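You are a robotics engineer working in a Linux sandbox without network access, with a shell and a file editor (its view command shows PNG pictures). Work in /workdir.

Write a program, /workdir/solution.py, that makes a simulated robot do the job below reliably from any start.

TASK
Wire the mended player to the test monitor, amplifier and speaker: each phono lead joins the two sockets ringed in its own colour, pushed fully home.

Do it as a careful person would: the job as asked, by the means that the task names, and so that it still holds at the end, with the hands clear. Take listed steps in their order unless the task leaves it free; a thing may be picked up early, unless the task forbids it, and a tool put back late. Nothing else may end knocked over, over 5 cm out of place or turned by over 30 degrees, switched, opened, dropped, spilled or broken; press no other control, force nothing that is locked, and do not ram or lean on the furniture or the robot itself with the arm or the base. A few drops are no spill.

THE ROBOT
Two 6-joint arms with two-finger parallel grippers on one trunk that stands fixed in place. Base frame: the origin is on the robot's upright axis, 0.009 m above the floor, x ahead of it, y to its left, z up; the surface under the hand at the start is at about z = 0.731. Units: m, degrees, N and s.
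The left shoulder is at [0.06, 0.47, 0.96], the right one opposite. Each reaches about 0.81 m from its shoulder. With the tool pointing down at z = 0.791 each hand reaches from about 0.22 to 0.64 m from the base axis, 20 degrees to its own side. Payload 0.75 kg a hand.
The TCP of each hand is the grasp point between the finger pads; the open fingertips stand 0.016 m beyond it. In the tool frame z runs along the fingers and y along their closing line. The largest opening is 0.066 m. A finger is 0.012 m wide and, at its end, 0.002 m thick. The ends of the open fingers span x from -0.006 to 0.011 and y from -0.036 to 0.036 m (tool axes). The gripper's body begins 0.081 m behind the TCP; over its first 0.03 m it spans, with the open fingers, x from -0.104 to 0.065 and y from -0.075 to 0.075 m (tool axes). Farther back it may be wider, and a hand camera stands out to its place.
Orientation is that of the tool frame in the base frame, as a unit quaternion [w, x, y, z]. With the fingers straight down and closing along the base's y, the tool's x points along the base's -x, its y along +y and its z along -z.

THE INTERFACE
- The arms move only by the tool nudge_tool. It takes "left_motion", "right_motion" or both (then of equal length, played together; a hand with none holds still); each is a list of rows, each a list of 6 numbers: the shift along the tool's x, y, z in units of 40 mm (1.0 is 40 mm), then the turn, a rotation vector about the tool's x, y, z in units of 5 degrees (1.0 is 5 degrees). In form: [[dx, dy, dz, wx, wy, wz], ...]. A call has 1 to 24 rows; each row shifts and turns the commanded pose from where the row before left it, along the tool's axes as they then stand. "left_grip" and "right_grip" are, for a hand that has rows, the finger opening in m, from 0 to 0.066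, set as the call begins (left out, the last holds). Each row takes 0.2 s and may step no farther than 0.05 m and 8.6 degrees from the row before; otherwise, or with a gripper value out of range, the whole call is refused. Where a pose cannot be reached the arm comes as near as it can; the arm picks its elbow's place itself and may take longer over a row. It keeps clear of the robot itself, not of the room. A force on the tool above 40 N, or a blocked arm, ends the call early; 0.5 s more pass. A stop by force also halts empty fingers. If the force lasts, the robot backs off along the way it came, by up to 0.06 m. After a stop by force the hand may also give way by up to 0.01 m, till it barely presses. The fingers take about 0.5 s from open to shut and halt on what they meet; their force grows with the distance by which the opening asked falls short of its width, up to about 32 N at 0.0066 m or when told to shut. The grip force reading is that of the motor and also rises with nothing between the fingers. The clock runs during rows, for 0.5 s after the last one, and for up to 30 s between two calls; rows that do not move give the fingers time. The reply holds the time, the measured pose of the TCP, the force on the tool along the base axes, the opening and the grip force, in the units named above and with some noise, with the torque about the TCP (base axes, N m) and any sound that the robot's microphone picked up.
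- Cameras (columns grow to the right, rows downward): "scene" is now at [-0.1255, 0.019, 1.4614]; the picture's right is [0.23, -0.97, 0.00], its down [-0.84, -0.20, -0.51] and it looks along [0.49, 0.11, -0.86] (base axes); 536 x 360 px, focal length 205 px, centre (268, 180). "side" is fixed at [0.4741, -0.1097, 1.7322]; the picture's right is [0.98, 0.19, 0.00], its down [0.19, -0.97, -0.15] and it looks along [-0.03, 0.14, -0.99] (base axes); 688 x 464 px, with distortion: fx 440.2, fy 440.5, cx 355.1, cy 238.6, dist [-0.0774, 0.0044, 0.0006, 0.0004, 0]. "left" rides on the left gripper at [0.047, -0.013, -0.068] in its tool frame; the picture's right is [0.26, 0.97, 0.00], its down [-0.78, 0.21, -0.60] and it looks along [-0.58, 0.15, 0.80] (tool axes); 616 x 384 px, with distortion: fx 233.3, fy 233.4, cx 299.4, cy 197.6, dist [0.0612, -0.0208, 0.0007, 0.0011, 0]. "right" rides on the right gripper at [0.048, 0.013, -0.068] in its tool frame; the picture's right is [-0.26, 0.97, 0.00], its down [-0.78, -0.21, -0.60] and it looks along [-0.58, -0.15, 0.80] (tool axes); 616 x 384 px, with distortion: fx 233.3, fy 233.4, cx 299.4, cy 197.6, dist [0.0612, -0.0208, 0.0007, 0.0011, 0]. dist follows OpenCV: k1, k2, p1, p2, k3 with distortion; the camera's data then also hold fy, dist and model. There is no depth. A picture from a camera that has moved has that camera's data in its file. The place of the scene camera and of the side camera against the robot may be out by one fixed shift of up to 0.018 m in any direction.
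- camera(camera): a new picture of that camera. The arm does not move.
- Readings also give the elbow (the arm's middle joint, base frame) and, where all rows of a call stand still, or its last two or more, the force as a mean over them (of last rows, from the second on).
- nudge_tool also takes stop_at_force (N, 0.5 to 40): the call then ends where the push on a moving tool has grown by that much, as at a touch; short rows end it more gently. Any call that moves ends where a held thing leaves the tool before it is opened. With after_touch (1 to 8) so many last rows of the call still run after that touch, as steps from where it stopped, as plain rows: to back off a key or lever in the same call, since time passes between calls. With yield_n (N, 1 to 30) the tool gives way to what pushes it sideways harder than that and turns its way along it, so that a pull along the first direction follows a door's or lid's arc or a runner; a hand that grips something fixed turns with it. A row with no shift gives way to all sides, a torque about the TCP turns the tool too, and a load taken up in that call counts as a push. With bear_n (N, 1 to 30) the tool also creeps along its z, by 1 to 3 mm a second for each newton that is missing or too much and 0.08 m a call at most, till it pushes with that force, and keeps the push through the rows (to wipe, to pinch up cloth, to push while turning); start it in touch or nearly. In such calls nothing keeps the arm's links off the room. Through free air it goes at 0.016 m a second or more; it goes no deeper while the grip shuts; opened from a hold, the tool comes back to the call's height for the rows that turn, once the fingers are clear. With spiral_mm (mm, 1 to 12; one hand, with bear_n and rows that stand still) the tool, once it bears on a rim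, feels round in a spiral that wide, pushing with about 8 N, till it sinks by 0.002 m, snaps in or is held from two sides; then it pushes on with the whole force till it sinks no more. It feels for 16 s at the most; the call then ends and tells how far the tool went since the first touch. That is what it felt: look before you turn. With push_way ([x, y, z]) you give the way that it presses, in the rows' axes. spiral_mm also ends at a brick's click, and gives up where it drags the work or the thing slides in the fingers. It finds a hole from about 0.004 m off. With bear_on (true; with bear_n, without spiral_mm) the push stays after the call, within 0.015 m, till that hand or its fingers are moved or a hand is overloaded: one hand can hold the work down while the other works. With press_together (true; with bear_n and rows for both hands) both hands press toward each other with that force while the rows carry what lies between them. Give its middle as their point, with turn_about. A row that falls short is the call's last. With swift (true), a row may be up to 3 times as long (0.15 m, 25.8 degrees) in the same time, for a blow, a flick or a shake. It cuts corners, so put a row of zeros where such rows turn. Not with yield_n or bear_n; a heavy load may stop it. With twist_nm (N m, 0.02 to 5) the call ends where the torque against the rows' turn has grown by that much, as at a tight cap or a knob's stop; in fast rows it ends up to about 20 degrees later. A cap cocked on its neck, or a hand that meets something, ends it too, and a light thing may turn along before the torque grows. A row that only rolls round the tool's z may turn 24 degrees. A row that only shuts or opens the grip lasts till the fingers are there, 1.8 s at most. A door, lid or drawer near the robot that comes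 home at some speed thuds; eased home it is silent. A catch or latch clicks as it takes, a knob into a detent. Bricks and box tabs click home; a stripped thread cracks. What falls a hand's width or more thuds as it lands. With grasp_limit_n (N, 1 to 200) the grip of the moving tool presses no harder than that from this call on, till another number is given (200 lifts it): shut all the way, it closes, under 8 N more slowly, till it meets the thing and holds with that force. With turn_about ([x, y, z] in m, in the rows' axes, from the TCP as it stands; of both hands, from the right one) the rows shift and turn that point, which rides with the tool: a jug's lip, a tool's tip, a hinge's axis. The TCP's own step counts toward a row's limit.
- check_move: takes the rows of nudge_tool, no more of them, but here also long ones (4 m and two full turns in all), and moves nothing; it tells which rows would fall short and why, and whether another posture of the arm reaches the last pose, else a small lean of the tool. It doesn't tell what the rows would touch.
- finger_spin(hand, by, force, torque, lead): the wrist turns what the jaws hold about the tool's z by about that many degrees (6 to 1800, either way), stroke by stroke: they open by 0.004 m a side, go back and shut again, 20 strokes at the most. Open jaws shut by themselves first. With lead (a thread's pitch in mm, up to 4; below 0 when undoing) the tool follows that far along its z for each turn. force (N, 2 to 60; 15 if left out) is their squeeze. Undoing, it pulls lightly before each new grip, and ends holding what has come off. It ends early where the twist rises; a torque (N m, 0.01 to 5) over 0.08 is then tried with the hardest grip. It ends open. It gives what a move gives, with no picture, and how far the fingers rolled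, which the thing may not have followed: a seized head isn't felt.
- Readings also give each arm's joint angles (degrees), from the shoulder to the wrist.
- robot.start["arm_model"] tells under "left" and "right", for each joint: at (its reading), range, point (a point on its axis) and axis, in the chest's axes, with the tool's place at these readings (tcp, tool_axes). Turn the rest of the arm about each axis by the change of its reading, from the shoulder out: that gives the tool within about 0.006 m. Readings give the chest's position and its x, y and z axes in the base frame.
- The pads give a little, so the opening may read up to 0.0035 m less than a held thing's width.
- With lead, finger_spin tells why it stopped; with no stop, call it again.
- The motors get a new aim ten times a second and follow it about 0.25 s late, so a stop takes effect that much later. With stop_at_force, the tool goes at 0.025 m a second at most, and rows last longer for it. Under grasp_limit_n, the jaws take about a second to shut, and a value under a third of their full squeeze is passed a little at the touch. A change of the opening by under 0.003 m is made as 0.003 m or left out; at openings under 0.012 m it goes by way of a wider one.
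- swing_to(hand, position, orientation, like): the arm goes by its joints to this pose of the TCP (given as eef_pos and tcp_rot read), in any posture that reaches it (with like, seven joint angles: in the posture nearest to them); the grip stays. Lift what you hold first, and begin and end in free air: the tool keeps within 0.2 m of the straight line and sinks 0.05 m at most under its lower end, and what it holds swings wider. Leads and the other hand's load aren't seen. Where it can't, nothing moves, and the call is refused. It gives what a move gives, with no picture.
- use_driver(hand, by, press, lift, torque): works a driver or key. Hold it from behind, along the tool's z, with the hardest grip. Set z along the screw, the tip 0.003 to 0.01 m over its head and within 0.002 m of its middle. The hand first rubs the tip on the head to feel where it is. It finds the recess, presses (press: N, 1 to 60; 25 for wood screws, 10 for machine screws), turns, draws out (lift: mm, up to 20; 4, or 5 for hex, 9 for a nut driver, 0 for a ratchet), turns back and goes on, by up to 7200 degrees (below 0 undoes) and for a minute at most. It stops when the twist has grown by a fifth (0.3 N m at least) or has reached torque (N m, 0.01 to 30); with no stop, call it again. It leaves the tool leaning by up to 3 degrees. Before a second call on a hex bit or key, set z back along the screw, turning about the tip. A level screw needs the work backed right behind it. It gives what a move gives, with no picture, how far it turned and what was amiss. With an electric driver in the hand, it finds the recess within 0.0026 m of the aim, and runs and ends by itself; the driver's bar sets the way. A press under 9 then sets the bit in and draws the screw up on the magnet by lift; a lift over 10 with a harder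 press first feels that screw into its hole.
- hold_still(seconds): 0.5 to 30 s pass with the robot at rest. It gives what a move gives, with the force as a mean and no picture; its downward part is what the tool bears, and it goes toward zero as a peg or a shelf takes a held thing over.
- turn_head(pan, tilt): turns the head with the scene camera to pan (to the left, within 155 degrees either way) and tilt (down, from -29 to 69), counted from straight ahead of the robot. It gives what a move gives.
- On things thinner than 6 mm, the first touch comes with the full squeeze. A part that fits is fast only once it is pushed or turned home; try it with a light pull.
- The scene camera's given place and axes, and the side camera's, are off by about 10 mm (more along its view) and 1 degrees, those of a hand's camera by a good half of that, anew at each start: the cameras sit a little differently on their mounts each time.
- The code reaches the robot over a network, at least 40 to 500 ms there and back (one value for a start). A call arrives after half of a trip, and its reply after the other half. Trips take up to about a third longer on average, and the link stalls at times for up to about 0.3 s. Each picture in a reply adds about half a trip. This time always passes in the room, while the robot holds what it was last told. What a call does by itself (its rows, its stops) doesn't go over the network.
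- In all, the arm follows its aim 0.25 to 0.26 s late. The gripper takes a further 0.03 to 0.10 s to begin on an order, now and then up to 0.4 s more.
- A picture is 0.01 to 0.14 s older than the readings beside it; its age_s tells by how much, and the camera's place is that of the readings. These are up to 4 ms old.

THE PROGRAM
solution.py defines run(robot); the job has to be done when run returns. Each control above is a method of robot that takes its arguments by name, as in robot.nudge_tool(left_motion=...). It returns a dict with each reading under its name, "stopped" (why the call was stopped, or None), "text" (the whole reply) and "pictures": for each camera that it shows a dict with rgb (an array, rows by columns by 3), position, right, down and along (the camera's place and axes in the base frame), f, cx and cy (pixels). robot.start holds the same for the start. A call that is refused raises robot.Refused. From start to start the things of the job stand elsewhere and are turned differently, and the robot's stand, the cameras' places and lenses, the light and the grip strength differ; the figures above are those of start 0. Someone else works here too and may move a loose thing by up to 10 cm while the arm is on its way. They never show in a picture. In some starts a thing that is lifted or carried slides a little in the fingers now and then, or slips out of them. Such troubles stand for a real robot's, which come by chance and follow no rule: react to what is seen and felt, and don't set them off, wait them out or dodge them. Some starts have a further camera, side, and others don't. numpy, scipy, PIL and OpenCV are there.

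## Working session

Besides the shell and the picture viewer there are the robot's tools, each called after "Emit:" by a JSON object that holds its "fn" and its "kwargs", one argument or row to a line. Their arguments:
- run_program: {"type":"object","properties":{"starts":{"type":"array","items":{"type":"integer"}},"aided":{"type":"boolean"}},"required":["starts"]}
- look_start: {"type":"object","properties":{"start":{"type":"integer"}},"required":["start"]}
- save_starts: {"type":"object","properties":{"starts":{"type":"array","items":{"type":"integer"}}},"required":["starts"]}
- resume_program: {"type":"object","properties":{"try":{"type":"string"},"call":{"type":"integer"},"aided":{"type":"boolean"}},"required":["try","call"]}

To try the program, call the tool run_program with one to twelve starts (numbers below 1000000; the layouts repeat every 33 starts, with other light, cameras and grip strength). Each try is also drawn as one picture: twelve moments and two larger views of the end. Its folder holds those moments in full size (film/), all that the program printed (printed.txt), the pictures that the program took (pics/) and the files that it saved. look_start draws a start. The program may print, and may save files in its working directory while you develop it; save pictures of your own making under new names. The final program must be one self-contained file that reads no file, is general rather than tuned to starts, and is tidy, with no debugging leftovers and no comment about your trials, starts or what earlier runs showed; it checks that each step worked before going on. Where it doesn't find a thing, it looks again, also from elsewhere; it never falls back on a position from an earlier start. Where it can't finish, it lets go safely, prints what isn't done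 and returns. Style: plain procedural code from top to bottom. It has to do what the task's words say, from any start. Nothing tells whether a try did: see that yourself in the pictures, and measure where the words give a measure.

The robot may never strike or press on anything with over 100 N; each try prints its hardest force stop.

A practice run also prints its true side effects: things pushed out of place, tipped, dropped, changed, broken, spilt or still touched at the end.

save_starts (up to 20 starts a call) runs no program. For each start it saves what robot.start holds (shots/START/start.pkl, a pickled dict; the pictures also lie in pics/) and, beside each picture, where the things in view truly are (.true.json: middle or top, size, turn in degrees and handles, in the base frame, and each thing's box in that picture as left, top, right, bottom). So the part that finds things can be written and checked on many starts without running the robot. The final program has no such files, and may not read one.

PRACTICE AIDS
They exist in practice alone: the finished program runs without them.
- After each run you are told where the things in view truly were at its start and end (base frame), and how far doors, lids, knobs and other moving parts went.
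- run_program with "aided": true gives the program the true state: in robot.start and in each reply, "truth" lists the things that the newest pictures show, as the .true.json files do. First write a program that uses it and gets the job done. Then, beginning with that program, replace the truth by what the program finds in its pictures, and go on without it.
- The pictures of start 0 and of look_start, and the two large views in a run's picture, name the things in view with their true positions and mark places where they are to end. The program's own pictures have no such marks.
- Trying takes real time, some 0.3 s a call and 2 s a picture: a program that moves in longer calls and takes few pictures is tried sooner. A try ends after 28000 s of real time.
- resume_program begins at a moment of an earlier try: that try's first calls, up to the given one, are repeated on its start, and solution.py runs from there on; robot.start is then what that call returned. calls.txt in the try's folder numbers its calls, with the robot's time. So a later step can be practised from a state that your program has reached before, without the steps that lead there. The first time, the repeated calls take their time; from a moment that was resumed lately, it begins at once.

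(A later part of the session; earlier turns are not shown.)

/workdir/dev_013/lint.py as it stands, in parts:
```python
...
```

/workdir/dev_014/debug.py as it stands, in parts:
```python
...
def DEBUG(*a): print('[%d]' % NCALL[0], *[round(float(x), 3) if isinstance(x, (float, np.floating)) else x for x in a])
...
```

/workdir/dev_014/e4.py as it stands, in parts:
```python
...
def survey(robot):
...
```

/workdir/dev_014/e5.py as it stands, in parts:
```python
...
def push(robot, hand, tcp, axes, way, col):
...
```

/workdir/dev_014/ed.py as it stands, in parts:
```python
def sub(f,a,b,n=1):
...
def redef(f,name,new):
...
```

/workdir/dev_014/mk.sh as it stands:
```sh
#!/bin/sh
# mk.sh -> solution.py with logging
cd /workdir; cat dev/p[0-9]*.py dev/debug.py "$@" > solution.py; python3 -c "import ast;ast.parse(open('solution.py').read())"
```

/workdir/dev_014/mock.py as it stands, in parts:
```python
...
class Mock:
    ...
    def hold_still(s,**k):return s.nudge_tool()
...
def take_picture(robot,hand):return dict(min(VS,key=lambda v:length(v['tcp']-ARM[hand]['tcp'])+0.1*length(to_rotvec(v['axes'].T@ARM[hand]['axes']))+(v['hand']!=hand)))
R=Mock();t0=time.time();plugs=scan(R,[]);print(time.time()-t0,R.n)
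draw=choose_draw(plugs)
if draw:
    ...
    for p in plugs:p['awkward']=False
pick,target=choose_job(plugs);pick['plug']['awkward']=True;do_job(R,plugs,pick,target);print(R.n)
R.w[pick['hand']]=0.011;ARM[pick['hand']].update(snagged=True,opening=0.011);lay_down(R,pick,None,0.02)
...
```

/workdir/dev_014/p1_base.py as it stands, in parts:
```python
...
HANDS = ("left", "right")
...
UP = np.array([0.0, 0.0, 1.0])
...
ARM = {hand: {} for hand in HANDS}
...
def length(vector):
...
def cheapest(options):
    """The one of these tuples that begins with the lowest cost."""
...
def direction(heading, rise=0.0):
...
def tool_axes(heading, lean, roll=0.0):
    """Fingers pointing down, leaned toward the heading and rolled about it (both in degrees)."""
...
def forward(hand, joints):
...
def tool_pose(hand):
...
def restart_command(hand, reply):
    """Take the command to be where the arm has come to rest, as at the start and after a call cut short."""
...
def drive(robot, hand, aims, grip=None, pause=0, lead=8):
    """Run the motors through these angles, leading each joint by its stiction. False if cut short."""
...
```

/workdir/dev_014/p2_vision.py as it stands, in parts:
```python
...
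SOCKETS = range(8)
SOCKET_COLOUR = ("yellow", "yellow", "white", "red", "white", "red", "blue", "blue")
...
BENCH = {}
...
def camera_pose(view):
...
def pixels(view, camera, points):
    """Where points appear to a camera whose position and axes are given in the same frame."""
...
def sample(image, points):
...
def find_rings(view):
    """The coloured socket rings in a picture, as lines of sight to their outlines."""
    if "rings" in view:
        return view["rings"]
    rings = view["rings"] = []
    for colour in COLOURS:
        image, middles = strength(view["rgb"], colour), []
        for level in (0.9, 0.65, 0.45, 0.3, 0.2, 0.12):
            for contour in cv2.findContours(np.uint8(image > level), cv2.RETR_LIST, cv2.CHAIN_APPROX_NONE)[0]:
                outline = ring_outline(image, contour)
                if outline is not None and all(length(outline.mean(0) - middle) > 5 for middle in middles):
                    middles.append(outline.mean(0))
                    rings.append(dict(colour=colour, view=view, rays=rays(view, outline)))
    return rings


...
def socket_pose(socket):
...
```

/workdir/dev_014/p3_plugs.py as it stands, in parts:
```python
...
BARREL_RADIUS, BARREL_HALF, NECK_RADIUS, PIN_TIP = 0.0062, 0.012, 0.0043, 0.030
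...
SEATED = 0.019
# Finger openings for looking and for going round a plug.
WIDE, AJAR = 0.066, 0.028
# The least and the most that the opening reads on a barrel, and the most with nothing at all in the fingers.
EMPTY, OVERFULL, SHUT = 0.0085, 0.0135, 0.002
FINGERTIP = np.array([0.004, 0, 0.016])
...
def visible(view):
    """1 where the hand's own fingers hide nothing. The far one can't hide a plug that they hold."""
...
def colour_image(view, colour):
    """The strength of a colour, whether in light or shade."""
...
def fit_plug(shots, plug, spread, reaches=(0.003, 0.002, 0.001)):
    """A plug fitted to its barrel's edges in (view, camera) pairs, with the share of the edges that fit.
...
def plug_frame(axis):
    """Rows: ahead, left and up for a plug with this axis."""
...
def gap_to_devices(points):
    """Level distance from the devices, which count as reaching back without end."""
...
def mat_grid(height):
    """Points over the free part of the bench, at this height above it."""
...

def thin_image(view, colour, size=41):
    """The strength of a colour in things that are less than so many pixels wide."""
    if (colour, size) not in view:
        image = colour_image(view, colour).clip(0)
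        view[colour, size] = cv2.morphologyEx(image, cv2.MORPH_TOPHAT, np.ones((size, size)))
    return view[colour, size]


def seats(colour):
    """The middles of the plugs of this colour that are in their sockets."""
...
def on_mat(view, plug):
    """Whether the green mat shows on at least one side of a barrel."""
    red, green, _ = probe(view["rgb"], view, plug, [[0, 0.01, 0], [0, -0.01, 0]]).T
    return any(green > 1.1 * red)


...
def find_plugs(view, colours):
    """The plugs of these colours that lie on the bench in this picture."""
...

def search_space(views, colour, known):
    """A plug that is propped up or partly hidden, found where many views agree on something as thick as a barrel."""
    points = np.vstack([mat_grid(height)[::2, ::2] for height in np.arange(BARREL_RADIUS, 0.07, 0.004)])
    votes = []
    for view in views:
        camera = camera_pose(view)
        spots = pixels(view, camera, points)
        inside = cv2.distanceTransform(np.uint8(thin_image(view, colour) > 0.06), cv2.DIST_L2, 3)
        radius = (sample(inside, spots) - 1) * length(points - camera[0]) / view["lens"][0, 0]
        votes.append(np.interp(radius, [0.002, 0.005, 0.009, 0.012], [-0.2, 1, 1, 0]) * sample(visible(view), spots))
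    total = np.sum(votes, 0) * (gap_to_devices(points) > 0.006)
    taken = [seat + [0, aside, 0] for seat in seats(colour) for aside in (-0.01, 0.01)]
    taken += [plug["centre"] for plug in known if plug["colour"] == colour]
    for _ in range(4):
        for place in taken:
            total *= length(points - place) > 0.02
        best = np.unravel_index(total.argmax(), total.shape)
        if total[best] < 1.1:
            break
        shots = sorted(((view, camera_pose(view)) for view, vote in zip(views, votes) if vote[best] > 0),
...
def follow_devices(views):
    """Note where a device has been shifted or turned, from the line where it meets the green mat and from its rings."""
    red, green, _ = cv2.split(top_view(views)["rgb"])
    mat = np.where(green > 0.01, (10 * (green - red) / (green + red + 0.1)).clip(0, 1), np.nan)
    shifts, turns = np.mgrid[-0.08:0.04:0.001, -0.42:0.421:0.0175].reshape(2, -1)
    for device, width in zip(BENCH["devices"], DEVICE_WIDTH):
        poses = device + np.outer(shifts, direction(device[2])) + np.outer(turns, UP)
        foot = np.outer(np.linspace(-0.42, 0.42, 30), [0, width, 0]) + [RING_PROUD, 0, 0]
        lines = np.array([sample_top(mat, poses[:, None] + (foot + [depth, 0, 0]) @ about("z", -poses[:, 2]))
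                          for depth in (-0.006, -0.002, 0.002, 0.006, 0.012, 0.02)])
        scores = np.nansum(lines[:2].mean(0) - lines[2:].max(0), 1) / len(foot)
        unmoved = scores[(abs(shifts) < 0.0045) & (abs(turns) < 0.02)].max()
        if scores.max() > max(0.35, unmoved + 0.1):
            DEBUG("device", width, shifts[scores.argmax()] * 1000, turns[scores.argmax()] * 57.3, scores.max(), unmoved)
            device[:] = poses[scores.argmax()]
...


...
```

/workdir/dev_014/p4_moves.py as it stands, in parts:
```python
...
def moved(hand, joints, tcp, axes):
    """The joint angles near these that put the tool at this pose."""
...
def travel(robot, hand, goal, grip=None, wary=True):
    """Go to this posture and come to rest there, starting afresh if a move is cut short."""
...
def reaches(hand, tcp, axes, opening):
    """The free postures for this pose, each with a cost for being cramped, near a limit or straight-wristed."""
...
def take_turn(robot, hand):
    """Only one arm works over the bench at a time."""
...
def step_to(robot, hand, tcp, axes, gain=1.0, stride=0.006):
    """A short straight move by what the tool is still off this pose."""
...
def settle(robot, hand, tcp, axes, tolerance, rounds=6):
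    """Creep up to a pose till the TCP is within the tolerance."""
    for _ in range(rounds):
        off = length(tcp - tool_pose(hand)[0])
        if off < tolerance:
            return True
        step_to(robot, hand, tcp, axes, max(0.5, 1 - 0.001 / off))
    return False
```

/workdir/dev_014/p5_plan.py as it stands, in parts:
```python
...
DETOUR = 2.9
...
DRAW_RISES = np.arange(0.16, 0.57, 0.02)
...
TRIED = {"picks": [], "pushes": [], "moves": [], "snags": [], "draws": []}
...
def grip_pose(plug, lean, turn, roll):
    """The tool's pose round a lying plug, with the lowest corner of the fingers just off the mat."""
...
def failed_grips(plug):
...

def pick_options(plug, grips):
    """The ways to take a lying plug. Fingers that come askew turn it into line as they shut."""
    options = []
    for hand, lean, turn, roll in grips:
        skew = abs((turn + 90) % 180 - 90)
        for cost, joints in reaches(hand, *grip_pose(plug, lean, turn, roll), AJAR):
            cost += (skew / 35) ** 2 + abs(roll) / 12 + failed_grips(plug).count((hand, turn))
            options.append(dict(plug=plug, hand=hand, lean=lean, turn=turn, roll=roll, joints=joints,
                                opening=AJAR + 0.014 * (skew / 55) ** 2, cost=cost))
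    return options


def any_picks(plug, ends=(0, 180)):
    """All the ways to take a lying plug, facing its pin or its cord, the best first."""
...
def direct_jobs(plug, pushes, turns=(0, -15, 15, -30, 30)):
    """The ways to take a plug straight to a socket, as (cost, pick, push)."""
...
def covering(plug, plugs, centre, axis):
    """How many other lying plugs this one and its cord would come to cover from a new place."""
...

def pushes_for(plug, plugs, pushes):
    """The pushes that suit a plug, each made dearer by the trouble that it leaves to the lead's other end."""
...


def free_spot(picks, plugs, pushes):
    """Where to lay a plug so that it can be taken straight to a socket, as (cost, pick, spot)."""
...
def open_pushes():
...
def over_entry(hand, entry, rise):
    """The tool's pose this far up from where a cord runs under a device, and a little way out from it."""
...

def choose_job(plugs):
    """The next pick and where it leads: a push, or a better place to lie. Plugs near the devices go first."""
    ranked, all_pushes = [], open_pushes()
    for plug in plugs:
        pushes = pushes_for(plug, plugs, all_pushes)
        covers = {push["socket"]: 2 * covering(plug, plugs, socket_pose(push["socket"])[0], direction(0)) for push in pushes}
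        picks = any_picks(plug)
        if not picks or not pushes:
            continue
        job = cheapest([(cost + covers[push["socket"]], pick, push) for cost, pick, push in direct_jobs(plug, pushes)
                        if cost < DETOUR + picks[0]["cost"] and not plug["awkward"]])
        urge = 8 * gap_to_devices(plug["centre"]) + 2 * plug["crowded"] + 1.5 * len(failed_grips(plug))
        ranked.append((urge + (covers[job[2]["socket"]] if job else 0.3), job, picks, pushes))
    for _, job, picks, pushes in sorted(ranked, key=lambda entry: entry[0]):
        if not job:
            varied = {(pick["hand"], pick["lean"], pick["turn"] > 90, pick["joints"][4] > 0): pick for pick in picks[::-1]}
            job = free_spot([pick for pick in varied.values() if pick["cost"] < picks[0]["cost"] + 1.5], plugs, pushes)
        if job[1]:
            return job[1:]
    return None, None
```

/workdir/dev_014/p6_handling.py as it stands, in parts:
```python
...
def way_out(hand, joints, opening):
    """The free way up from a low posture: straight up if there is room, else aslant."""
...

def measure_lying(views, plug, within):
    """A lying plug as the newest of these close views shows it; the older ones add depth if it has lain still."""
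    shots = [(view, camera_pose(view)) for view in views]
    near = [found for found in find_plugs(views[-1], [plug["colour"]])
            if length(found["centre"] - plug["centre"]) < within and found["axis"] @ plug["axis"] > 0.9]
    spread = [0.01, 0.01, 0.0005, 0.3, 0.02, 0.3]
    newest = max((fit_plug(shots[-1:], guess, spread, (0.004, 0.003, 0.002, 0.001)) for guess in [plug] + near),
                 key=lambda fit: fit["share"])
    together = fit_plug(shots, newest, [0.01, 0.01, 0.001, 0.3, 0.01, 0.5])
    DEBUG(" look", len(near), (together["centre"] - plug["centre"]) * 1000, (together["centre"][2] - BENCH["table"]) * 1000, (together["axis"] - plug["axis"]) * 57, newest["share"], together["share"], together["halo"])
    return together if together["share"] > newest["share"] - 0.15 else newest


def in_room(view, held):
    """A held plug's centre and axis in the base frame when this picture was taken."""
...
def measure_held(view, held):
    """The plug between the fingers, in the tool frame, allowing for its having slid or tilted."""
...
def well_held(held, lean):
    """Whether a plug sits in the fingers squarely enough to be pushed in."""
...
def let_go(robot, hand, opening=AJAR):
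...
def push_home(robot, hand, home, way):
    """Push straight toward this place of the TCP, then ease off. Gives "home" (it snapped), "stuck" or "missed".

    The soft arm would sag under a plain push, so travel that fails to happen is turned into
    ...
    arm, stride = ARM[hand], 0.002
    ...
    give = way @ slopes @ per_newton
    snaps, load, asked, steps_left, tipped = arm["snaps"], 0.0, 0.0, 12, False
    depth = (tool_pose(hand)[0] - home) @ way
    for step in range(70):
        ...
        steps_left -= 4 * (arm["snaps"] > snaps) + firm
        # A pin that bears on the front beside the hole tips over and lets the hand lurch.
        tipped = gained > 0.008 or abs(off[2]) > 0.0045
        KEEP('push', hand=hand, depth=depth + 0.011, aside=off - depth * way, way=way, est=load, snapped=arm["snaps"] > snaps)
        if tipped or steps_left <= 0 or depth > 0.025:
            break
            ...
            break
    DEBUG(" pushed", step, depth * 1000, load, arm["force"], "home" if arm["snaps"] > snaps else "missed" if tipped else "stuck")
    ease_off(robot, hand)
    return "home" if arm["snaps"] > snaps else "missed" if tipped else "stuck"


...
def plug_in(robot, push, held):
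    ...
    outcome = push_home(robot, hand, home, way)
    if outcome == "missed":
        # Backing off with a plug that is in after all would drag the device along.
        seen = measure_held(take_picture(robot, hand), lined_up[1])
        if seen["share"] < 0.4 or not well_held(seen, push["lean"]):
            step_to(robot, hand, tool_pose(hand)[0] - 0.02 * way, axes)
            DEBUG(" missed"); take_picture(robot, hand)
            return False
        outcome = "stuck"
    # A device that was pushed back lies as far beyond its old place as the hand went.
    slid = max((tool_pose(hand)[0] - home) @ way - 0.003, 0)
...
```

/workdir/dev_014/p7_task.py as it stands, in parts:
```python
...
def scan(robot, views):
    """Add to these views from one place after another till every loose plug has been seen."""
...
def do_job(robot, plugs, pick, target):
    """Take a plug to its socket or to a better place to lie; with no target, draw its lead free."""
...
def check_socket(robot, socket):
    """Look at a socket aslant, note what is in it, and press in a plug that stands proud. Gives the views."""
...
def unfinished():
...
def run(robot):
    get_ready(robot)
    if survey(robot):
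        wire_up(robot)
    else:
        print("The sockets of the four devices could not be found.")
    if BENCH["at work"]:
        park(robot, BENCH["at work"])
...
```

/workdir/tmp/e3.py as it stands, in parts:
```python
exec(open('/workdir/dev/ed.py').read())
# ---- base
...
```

View /workdir/tmp/a.png

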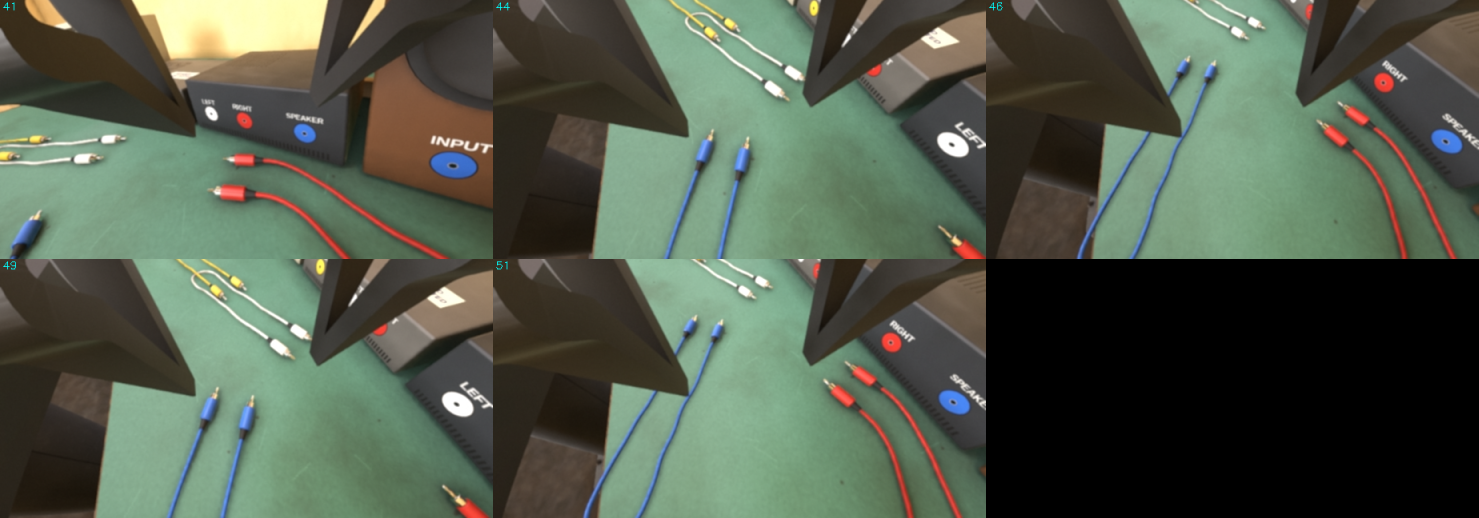

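```bash
cd /workdir && cat dev/ed.py && python3 - <<'E'
exec(open('/workdir/dev/ed.py').read())
# memory
sub('p2','''    rings = view["rings"] = []
''','''    rings = view["rings"] = []
    readings = {key: view[key] for key in ("hand", "joints", "tcp", "axes")}
''')
sub('p2','dict(colour=colour, view=view, rays','dict(colour=colour, view=readings, rays')
redef('p3','thin_image','''def thin_image(view, colour, size=41):
    """The strength of a colour in things that are less than so many pixels wide."""
    return cv2.morphologyEx(colour_image(view, colour).clip(0), cv2.MORPH_TOPHAT, np.ones((size, size)))
''')
sub('p3','[[0, 0.01, 0], [0, -0.01, 0]]).T','np.outer([-0.013, -0.01, 0.01, 0.013], [0, 1, 0])).T')
sub('p3','''def search_space(views, colour, known):
    """A plug that is propped up or partly hidden, found where many views agree on something as thick as a barrel."""
    points = np.vstack([mat_grid(height)[::2, ::2] for height in np.arange(BARREL_RADIUS, 0.07, 0.004)])
    votes = []
    for view in views:
        camera = camera_pose(view)
        spots = pixels(view, camera, points)
        inside = cv2.distanceTransform(np.uint8(thin_image(view, colour) > 0.06), cv2.DIST_L2, 3)
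        radius = (sample(inside, spots) - 1) * length(points - camera[0]) / view["lens"][0, 0]
        votes.append(np.interp(radius, [0.002, 0.005, 0.009, 0.012], [-0.2, 1, 1, 0]) * sample(visible(view), spots))
    total = np.sum(votes, 0) * (gap_to_devices(points) > 0.006)
''','''def barrel_votes(view, colour, points):
    """1 for the points where a picture shows something of this colour that is as thick as a barrel."""
    camera, votes = camera_pose(view), []
    inside = cv2.distanceTransform(np.uint8(thin_image(view, colour) > 0.06), cv2.DIST_L2, 3)
    for layer in points:
        spots = pixels(view, camera, layer)
        radius = (sample(inside, spots) - 1) * length(layer - camera[0]) / view["lens"][0, 0]
        votes.append(np.interp(radius, [0.002, 0.005, 0.009, 0.012], [-0.2, 1, 1, 0]) * sample(visible(view), spots))
    return np.float16(votes)


def search_space(views, colour, known):
    """A plug that is propped up or partly hidden, found where many views agree on it."""
    points = mat_grid(0)[::2, ::2] + np.arange(BARREL_RADIUS, 0.07, 0.004)[:, None, None, None] * UP
    votes = [barrel_votes(view, colour, points) for view in views]
    total = np.float32(sum(votes)) * (gap_to_devices(points[0]) > 0.006)
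''')
sub('p3','max(0.35, unmoved + 0.1)','max(0.35, unmoved + 0.2)')
# settle
sub('p4','''        step_to(robot, hand, tcp, axes, max(0.5, 1 - 0.001 / off))
    return False
''','''        if not step_to(robot, hand, tcp, axes, max(0.5, 1 - 0.001 / off)) and ARM[hand]["blocked"]:
            break
''')
sub('p4','''        if off < tolerance:
            return True
''','''        if off < tolerance:
            break
''')
sub('p4','till the TCP is within the tolerance.','till the TCP is within the tolerance or something is in the way.')
# picks
redef('p5','pick_options','''def pick_options(plug, grips):
    """The ways to take a lying plug. Fingers that come askew turn it into line as they shut."""
    options = []
    for hand, lean, turn, roll in grips:
        skew = abs((turn + 90) % 180 - 90)
        opening = NARROW + 0.00045 * skew
        for cost, joints in reaches(hand, *grip_pose(plug, lean, turn, roll), opening):
            cost += (skew / 35) ** 2 + abs(roll) / 12 + failed_grips(plug).count((hand, turn))
            options.append(dict(plug=plug, hand=hand, lean=lean, turn=turn, roll=roll, joints=joints,
                                opening=opening, cost=cost))
    return options
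''')
sub('p3','''# Finger openings for looking and for going round a plug.
WIDE, AJAR = 0.066, 0.028''','''# Finger openings for looking round, for seeing or letting go of a plug, and for going down beside one.
WIDE, AJAR, NARROW = 0.066, 0.028, 0.017''')
sub('p5','''def pushes_for(''','''def blocking(socket, plug):
    """From 0 to 1: how hard a lying plug will be to reach once this socket is filled."""
    place, yaw = socket_pose(socket)
    return np.interp(length((place - 0.035 * direction(yaw) - plug["centre"])[:2]), [0.04, 0.07], [1, 0])


def burying(colour, plugs):
    """A cost for the other leads' plugs that will lie under the lead of this colour once it is plugged in."""
    ends = [socket for socket in SOCKETS if SOCKET_COLOUR[socket] == colour]
    left, right = (socket_pose(socket)[0][1] for socket in ends)
    return sum(0.5 * (right - 0.03 < plug["centre"][1] < left + 0.03) + 2 * max(blocking(end, plug) for end in ends)
               for plug in plugs if plug["colour"] != colour)


def pushes_for(''')
redef('p5','choose_draw','''def cornered(plug):
    """Whether the fingers can't get round a plug. Next to a device one failed pick is enough to tell."""
    return len(failed_grips(plug)) > (gap_to_devices(plug["centre"]) > 0.05) or not any_picks(plug)


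def choose_draw(plugs):
    """The pick for a lead that has to be drawn out, because it runs under a device or its other plug is cornered."""
    options = []
    for plug in plugs:
        moves, draws, snags = (TRIED[kind].count(plug["colour"]) for kind in ("moves", "draws", "snags"))
        twin = next((other for other in plugs if other is not plug and other["colour"] == plug["colour"]), None)
        if twin and draws < 2 and cornered(twin):
            if plug["entry"] is None:
                plug["entry"] = twin["centre"]
        elif plug["entry"] is None or moves and draws >= min(snags, 2):
            continue
        hands = [hand for hand in HANDS
                 if all(reaches(hand, *over_entry(hand, plug["entry"], rise), AJAR) for rise in DRAW_RISES[[0, -1]])]
        shorter = max(twin["run"] - plug["run"], 0) if twin else 0
        options += [(pick["cost"] - pick["lean"] / 100 + 30 * shorter, pick)
                    for pick in any_picks(plug, ends=[0]) if pick["hand"] in hands and len(failed_grips(plug)) < 2]
    return cheapest(options)[1] if options else None
''')
redef('p5','choose_job','''def choose_job(plugs):
    """The next pick and where it leads: a push, or a better place to lie.

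    A lead that is begun is finished first, and then comes the one that will bury the fewest plugs."""
    ranked, all_pushes = [], open_pushes()
    for plug in plugs:
        picks, pushes = any_picks(plug), pushes_for(plug, plugs, all_pushes)
        if not picks or not pushes:
            continue
        blocks = [sum(blocking(socket, other) for other in plugs if other is not plug) for socket in SOCKETS]
        covers = [2 * covering(plug, plugs, socket_pose(socket)[0], direction(0)) + 2 * blocks[socket]
                  for socket in SOCKETS]
        job = cheapest([(cost + covers[push["socket"]], pick, push) for cost, pick, push in direct_jobs(plug, pushes)
                        if cost < DETOUR + picks[0]["cost"] and not plug["awkward"]])
        if job and blocks[job[2]["socket"]] > 0.9 and any(blocking(push["socket"], plug) > 0.9 for push in all_pushes):
            job = None
        rank = (burying(plug["colour"], plugs) - 2 * len(seats(plug["colour"])) + 3 * gap_to_devices(plug["centre"])
                + plug["crowded"] + len(failed_grips(plug)))
        ranked.append((rank + (covers[job[2]["socket"]] if job else 0.5), job, picks, pushes))
    for _, job, picks, pushes in sorted(ranked, key=lambda entry: entry[0]):
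        if not job:
            varied = {(pick["hand"], pick["lean"], pick["turn"] > 90, pick["joints"][4] > 0): pick
                      for pick in picks[::-1] if pick["cost"] < picks[0]["cost"] + 1.5}
            job = free_spot(list(varied.values()), plugs, pushes)
        if job[1]:
            return job[1:]
    return None, None
''')
redef('p6','measure_lying','''def measure_lying(views, plug, within):
    """A lying plug as the newest of these close views shows it, or None. Older ones add depth if it has lain still."""
    shots = [(view, camera_pose(view)) for view in views]
    near = [found for found in find_plugs(views[-1], [plug["colour"]])
            if length(found["centre"] - plug["centre"]) < within and found["axis"] @ plug["axis"] > 0.9]
    spread = [0.01, 0.01, 0.0005, 0.3, 0.02, 0.3]
    newest = max((fit_plug(shots[-1:], guess, spread, (0.004, 0.003, 0.002, 0.001)) for guess in [plug] + near),
                 key=lambda fit: fit["share"])
    together = fit_plug(shots, newest, [0.01, 0.01, 0.001, 0.3, 0.01, 0.5])
    DEBUG(" look", len(near), (together["centre"] - plug["centre"]) * 1000, (together["centre"][2] - BENCH["table"]) * 1000, (together["axis"] - plug["axis"]) * 57, newest["share"], together["share"], together["halo"], views[-1]["opening"])
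    seen = together if together["share"] > newest["share"] - 0.15 else newest
    sound = seen["share"] > 0.4 and seen["axis"] @ plug["axis"] > 0.9 and seen["centre"][2] > BENCH["table"] + 0.002
    return seen if sound and length(seen["centre"] - plug["centre"]) < within else None
''')
redef('p6','pick_up','''def close_in(robot, pick, out):
    """From above a lying plug, bring the fingers down on both sides of its barrel. Gives it as last seen, or None.

    They come down shut and open just over the barrel, so that cords which hang above it stay outside them."""
    hand, plug, grip = pick["hand"], pick["plug"], (pick["lean"], pick["turn"], pick["roll"])
    drive(robot, hand, [], AJAR, pause=1)
    views = [take_picture(robot, hand)]
    seen = measure_lying(views, plug, 0.025)
    if not seen and not plug["awkward"] and not failed_grips(plug):
        return None
    plug = seen or plug
    tcp, axes = grip_pose(plug, *grip)
    drive(robot, hand, [], 0.0, pause=1)
    settle(robot, hand, tcp + 0.015 * UP, axes, 0.0025, rounds=3)
    drive(robot, hand, [], pick["opening"], pause=1)
    for within, stops in ((0.012, ((0.013, 0.001, 3), (0, 0.0015, 4))), (0.008, ((0, 0.003, 2),))):
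        views.append(take_picture(robot, hand))
        plug = measure_lying(views, plug, within) or plug
        tcp, axes = grip_pose(plug, *grip)
        for height, tolerance, rounds in stops:
            settle(robot, hand, tcp + height * UP, axes, tolerance, rounds)
            DEBUG(" at", height, (tool_pose(hand)[0] - tcp - height * UP) @ plug_frame(plug["axis"]).T * 1000, ARM[hand]["force"])
    return plug


def pick_up(robot, pick):
    """Take a lying plug by its barrel and lift it. Gives how it is held, or None."""
    hand, joints = pick["hand"], pick["joints"]
    out, (tcp, axes) = way_out(hand, joints, AJAR), forward(hand, joints)
    take_turn(robot, hand)
    plug = travel(robot, hand, moved(hand, joints, tcp + out, axes), 0.0) and close_in(robot, pick, out)
    if not plug:
        return None
    drive(robot, hand, [], 0.0, pause=2)
    DEBUG(" shut", ARM[hand]["opening"] * 1000, ARM[hand]["force"])
    if not EMPTY < ARM[hand]["opening"] < OVERFULL:
        let_go(robot, hand, pick["opening"])
        return None
    tcp, axes = tool_pose(hand)
    held = dict(plug, centre=(plug["centre"] - tcp) @ axes * [1, 0, 1],
                axis=tool_axes(0, pick["lean"])[0] * np.sign(np.cos(np.radians(pick["turn"]))))
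    step_to(robot, hand, tcp + out, axes, stride=0.012)
    if ARM[hand]["opening"] < EMPTY:
        let_go(robot, hand)
        return None
    seen = measure_held(take_picture(robot, hand), held)
    return seen if seen["share"] > 0.55 else held
'''.replace('def close_in(robot, pick, out)','def close_in(robot, pick)').replace('close_in(robot, pick, out)','close_in(robot, pick)'))
# rim
sub('p6','''Gives "home" (it snapped), "stuck" or "missed".
''','''Gives the outcome:
    "home" if the plug snapped in, "missed" if the pin didn't enter, "tipped" if the hand lurched, or else "stuck".
''')
sub('p6','''    snaps, load, asked, steps_left, tipped = arm["snaps"], 0.0, 0.0, 12, False
''','''    snaps, load, asked, steps_left, outcome = arm["snaps"], 0.0, 0.0, 12, "stuck"
''')
sub('p6','''        # A pin that bears on the front beside the hole tips over and lets the hand lurch.
        tipped = gained > 0.008 or abs(off[2]) > 0.0045
''','''        if gained > 0.008 or abs(off[2]) > 0.0045:
            outcome = "tipped"
        elif load > 13 and depth < -0.0075:
            outcome = "missed"
''')
sub('p6','if tipped or steps_left','if outcome != "stuck" or steps_left')
sub('p6','''arm["force"], "home" if arm["snaps"] > snaps else "missed" if tipped else "stuck")''','''arm["force"], "home" if arm["snaps"] > snaps else outcome)''')
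sub('p6','''    return "home" if arm["snaps"] > snaps else "missed" if tipped else "stuck"''','''    return "home" if arm["snaps"] > snaps else outcome''')
sub('p6','''    if outcome == "missed":
        # Backing off with a plug that is in after all would drag the device along.
        seen = measure_held(take_picture(robot, hand), lined_up[1])
        if seen["share"] < 0.4 or not well_held(seen, push["lean"]):
            step_to(robot, hand, tool_pose(hand)[0] - 0.02 * way, axes)
            DEBUG(" missed"); take_picture(robot, hand)
            return False
        outcome = "stuck"
''','''    if outcome == "tipped":
        # Backing off with a plug that is in after all would drag the device along.
        seen = measure_held(take_picture(robot, hand), lined_up[1])
        outcome = "stuck" if seen["share"] > 0.4 and well_held(seen, push["lean"]) else "missed"
    if outcome == "missed":
        step_to(robot, hand, tool_pose(hand)[0] - 0.02 * way, axes)
        DEBUG(" missed"); take_picture(robot, hand)
        return False
''')
redef('p7','wire_up','''def stand_down(robot):
    """After an error, let go of any plug just over the mat."""
    reply = robot.hold_still(seconds=1)
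    for hand in HANDS:
        restart_command(hand, reply)
        if SHUT < ARM[hand]["opening"] < OVERFULL:
            tcp, axes = tool_pose(hand)
            step_to(robot, hand, tcp - max(tcp[2] - BENCH["table"] - 0.06, 0) * UP, axes)
            let_go(robot, hand)
        ARM[hand]["pin"] = FINGERTIP


def wire_up(robot):
    """Do one job after another, looking afresh before each, till a check finds every plug home."""
    checks, views = 0, []
    for _ in range(36):
        plugs = scan(robot, views) if len(BENCH["filled"]) < len(SOCKETS) else []
        draw, views = choose_draw(plugs), []
        pick, target = (draw, None) if draw else choose_job(plugs)
        if pick:
            do_job(robot, plugs, pick, target)
            continue
        for socket in SOCKETS if BENCH["at work"] == "left" else SOCKETS[::-1]:
            views += check_socket(robot, socket)
        checks += 1
        if checks == 3 or not unfinished():
            break
''')
sub('p7','''    if survey(robot):
        wire_up(robot)
    else:
        print("The sockets of the four devices could not be found.")
''','''    surveyed = False
    for _ in range(3):
        try:
            surveyed = surveyed or survey(robot)
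            if surveyed:
                wire_up(robot)
            else:
                print("The sockets of the four devices could not be found.")
            break
        except (robot.Refused, ValueError, cv2.error) as error:
            print("A step was broken off:", error)
            DEBUG(_tb.format_exc())
            stand_down(robot)
''')
E
sh dev/mk.sh; python3 dev/lint.py | grep -v "unused local"; cat dev/mock.py
```

```text
def sub(f,a,b,n=1):
    f='/workdir/dev/'+f;import glob;f=glob.glob(f+'*')[0]
    s=open(f).read(); assert s.count(a)>=1,(f,a); assert n==0 or s.count(a)==n,(f,a,s.count(a)); open(f,'w').write(s.replace(a,b))
def redef(f,name,new):
    import glob,re;f=glob.glob('/workdir/dev/'+f+'*')[0];s=open(f).read()
    m=re.search(r'^def %s\(.*?(?=^\n\n\S|\Z)'%name,s,re.S|re.M);assert m,name
    open(f,'w').write(s[:m.start()]+new.strip('\n')+'\n'+s[m.end():])
unused: ['VARIANT']
long lines: 13
# smoke test: ideal arms, nearest logged picture. mock.py RUN:START scanNo
import sys;args=sys.argv[1:];sys.argv=sys.argv[:1]
exec(open('/workdir/tmp/t30.py').read());np.set_printoptions(precision=1)
SEAT=lambda s:'';DEBUG=lambda *a:print(*a) if str(a[0]).startswith(('scan','=====','FAIL','route',' search',' regrip')) else 0
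exec([l for l in open('/workdir/dev/debug.py') if l.startswith('def describe')][0])
E,S=scans(args[0]);ids=S[int(args[1])];VS=[use(E[i],E[ids[-1]]) for i in ids]
class Mock:
    Refused=KeyError;w={h:WIDE for h in HANDS};n=0;low=0
    def hold_still(s,**k):return s.nudge_tool()
    def nudge_tool(s,**k):
        r=dict(text='',stopped=None);s.n+=1
        for h in HANDS:
            if h+'_grip' in k:s.w[h]=max(k[h+'_grip'],0.011)
            q=ARM[h]['aim'];p,a=forward(h,q)
            r.update({h+'_eef_pos':p,h+'_tcp_rot':np.roll(Rotation.from_matrix(a).as_quat(),1),h+'_force':[0,0,0],h+'_gripper_width':s.w[h],h+'_joint angles':np.insert(np.degrees(q*np.where([1,0,0,1,0,1],-SIDE[h],1)),2,0)})
        return r
def take_picture(robot,hand):return dict(min(VS,key=lambda v:length(v['tcp']-ARM[hand]['tcp'])+0.1*length(to_rotvec(v['axes'].T@ARM[hand]['axes']))+(v['hand']!=hand)))
R=Mock();t0=time.time();plugs=scan(R,[]);print(time.time()-t0,R.n)
draw=choose_draw(plugs)
if draw:
    for p in plugs:p['awkward']=True
    do_job(R,plugs,draw,None);print(R.n)
    for p in plugs:p['awkward']=False
pick,target=choose_job(plugs);pick['plug']['awkward']=True;do_job(R,plugs,pick,target);print(R.n)
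R.w[pick['hand']]=0.011;ARM[pick['hand']].update(snagged=True,opening=0.011);lay_down(R,pick,None,0.02)
print(press_in(R,6,0.003));check_socket(R,7);park(R,'left');park(R,'right');print(np.degrees(ARM['right']['aim']),R.n,time.time()-t0)
```

```bash
cd /workdir && for r in "014:20 0" "014:20 1" "014:18 0" "014:24 1" "014:12 0"; do echo "-- $r"; python3 dev/mock.py $r 2>&1 | sed -E 's/ q\[[^]]*\]//g' | cut -c1-200 | head -6; done
```

```text
-- 014:20 0
scan 8 of 8 b(351,-111,113) b(312,-131,117) y(440,31,-86) w(384,133,-90 c0.5) w(428,133,-90) r(412,-45,101) y(484,33,-87) r(454,-44,88 c0.1)
5.153176307678223 5
===== right 35/0/0 c0.0 ('blue', [351.0, -111.0], 113) -> right 35/None/0 c0.8 6
FAILED push
43
 regrip 11.0
-- 014:20 1
scan 8 of 8 b(351,-112,113) b(312,-131,118) r(412,-45,102) y(441,30,-83) w(428,133,-90) w(384,133,-90 c0.7) y(491,27,-77) r(453,-44,87 c0.1)
4.997950315475464 5
===== right 35/0/0 c0.0 ('blue', [351.0, -112.0], 113) -> right 35/None/0 c0.8 6
FAILED push
43
 regrip 11.0
-- 014:18 0
scan 8 of 8 r(467,-131,92) y(373,51,-109) r(511,-128,93 c0.1) y(333,65,-109) b(305,-100,72) w(457,-25,-69) b(347,-113,72) w(498,-10,-70)
3.733842611312866 5
===== left 35/0/0 c0.0 ('yellow', [373.0, 51.0], -109) -> left 35/None/0 c0.7 1
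FAILED push
47
 regrip 11.0
-- 014:24 1
scan 8 of 8 w(468,78,-92) r(336,-61,81) r(292,-54,80) y(373,-77,-92) y(417,-78,-92) b(311,-145,117 c0.9) w(358,14,41 c0.5) b(273,-168,119 c1.0)
4.471947431564331 5
===== right 43/0/0 c0.0 ('blue', [311.0, -145.0], 117) -> right 43/None/0 c0.7 6
FAILED push
47
 regrip 11.0
-- 014:12 0
scan 8 of 8 b(354,-230,94) r(454,-104,83) r(410,-95,81) b(399,-223,89 c1.0) w(375,72,-121) y(357,-99,-125) y(321,-74,-125) w(413,48,-121 c1.0)
3.0790188312530518 5
===== right 43/0/0 c0.0 ('blue', [354.0, -230.0], 94) -> right 43/None/0 c0.8 7
FAILED push
43
 regrip 11.0
```

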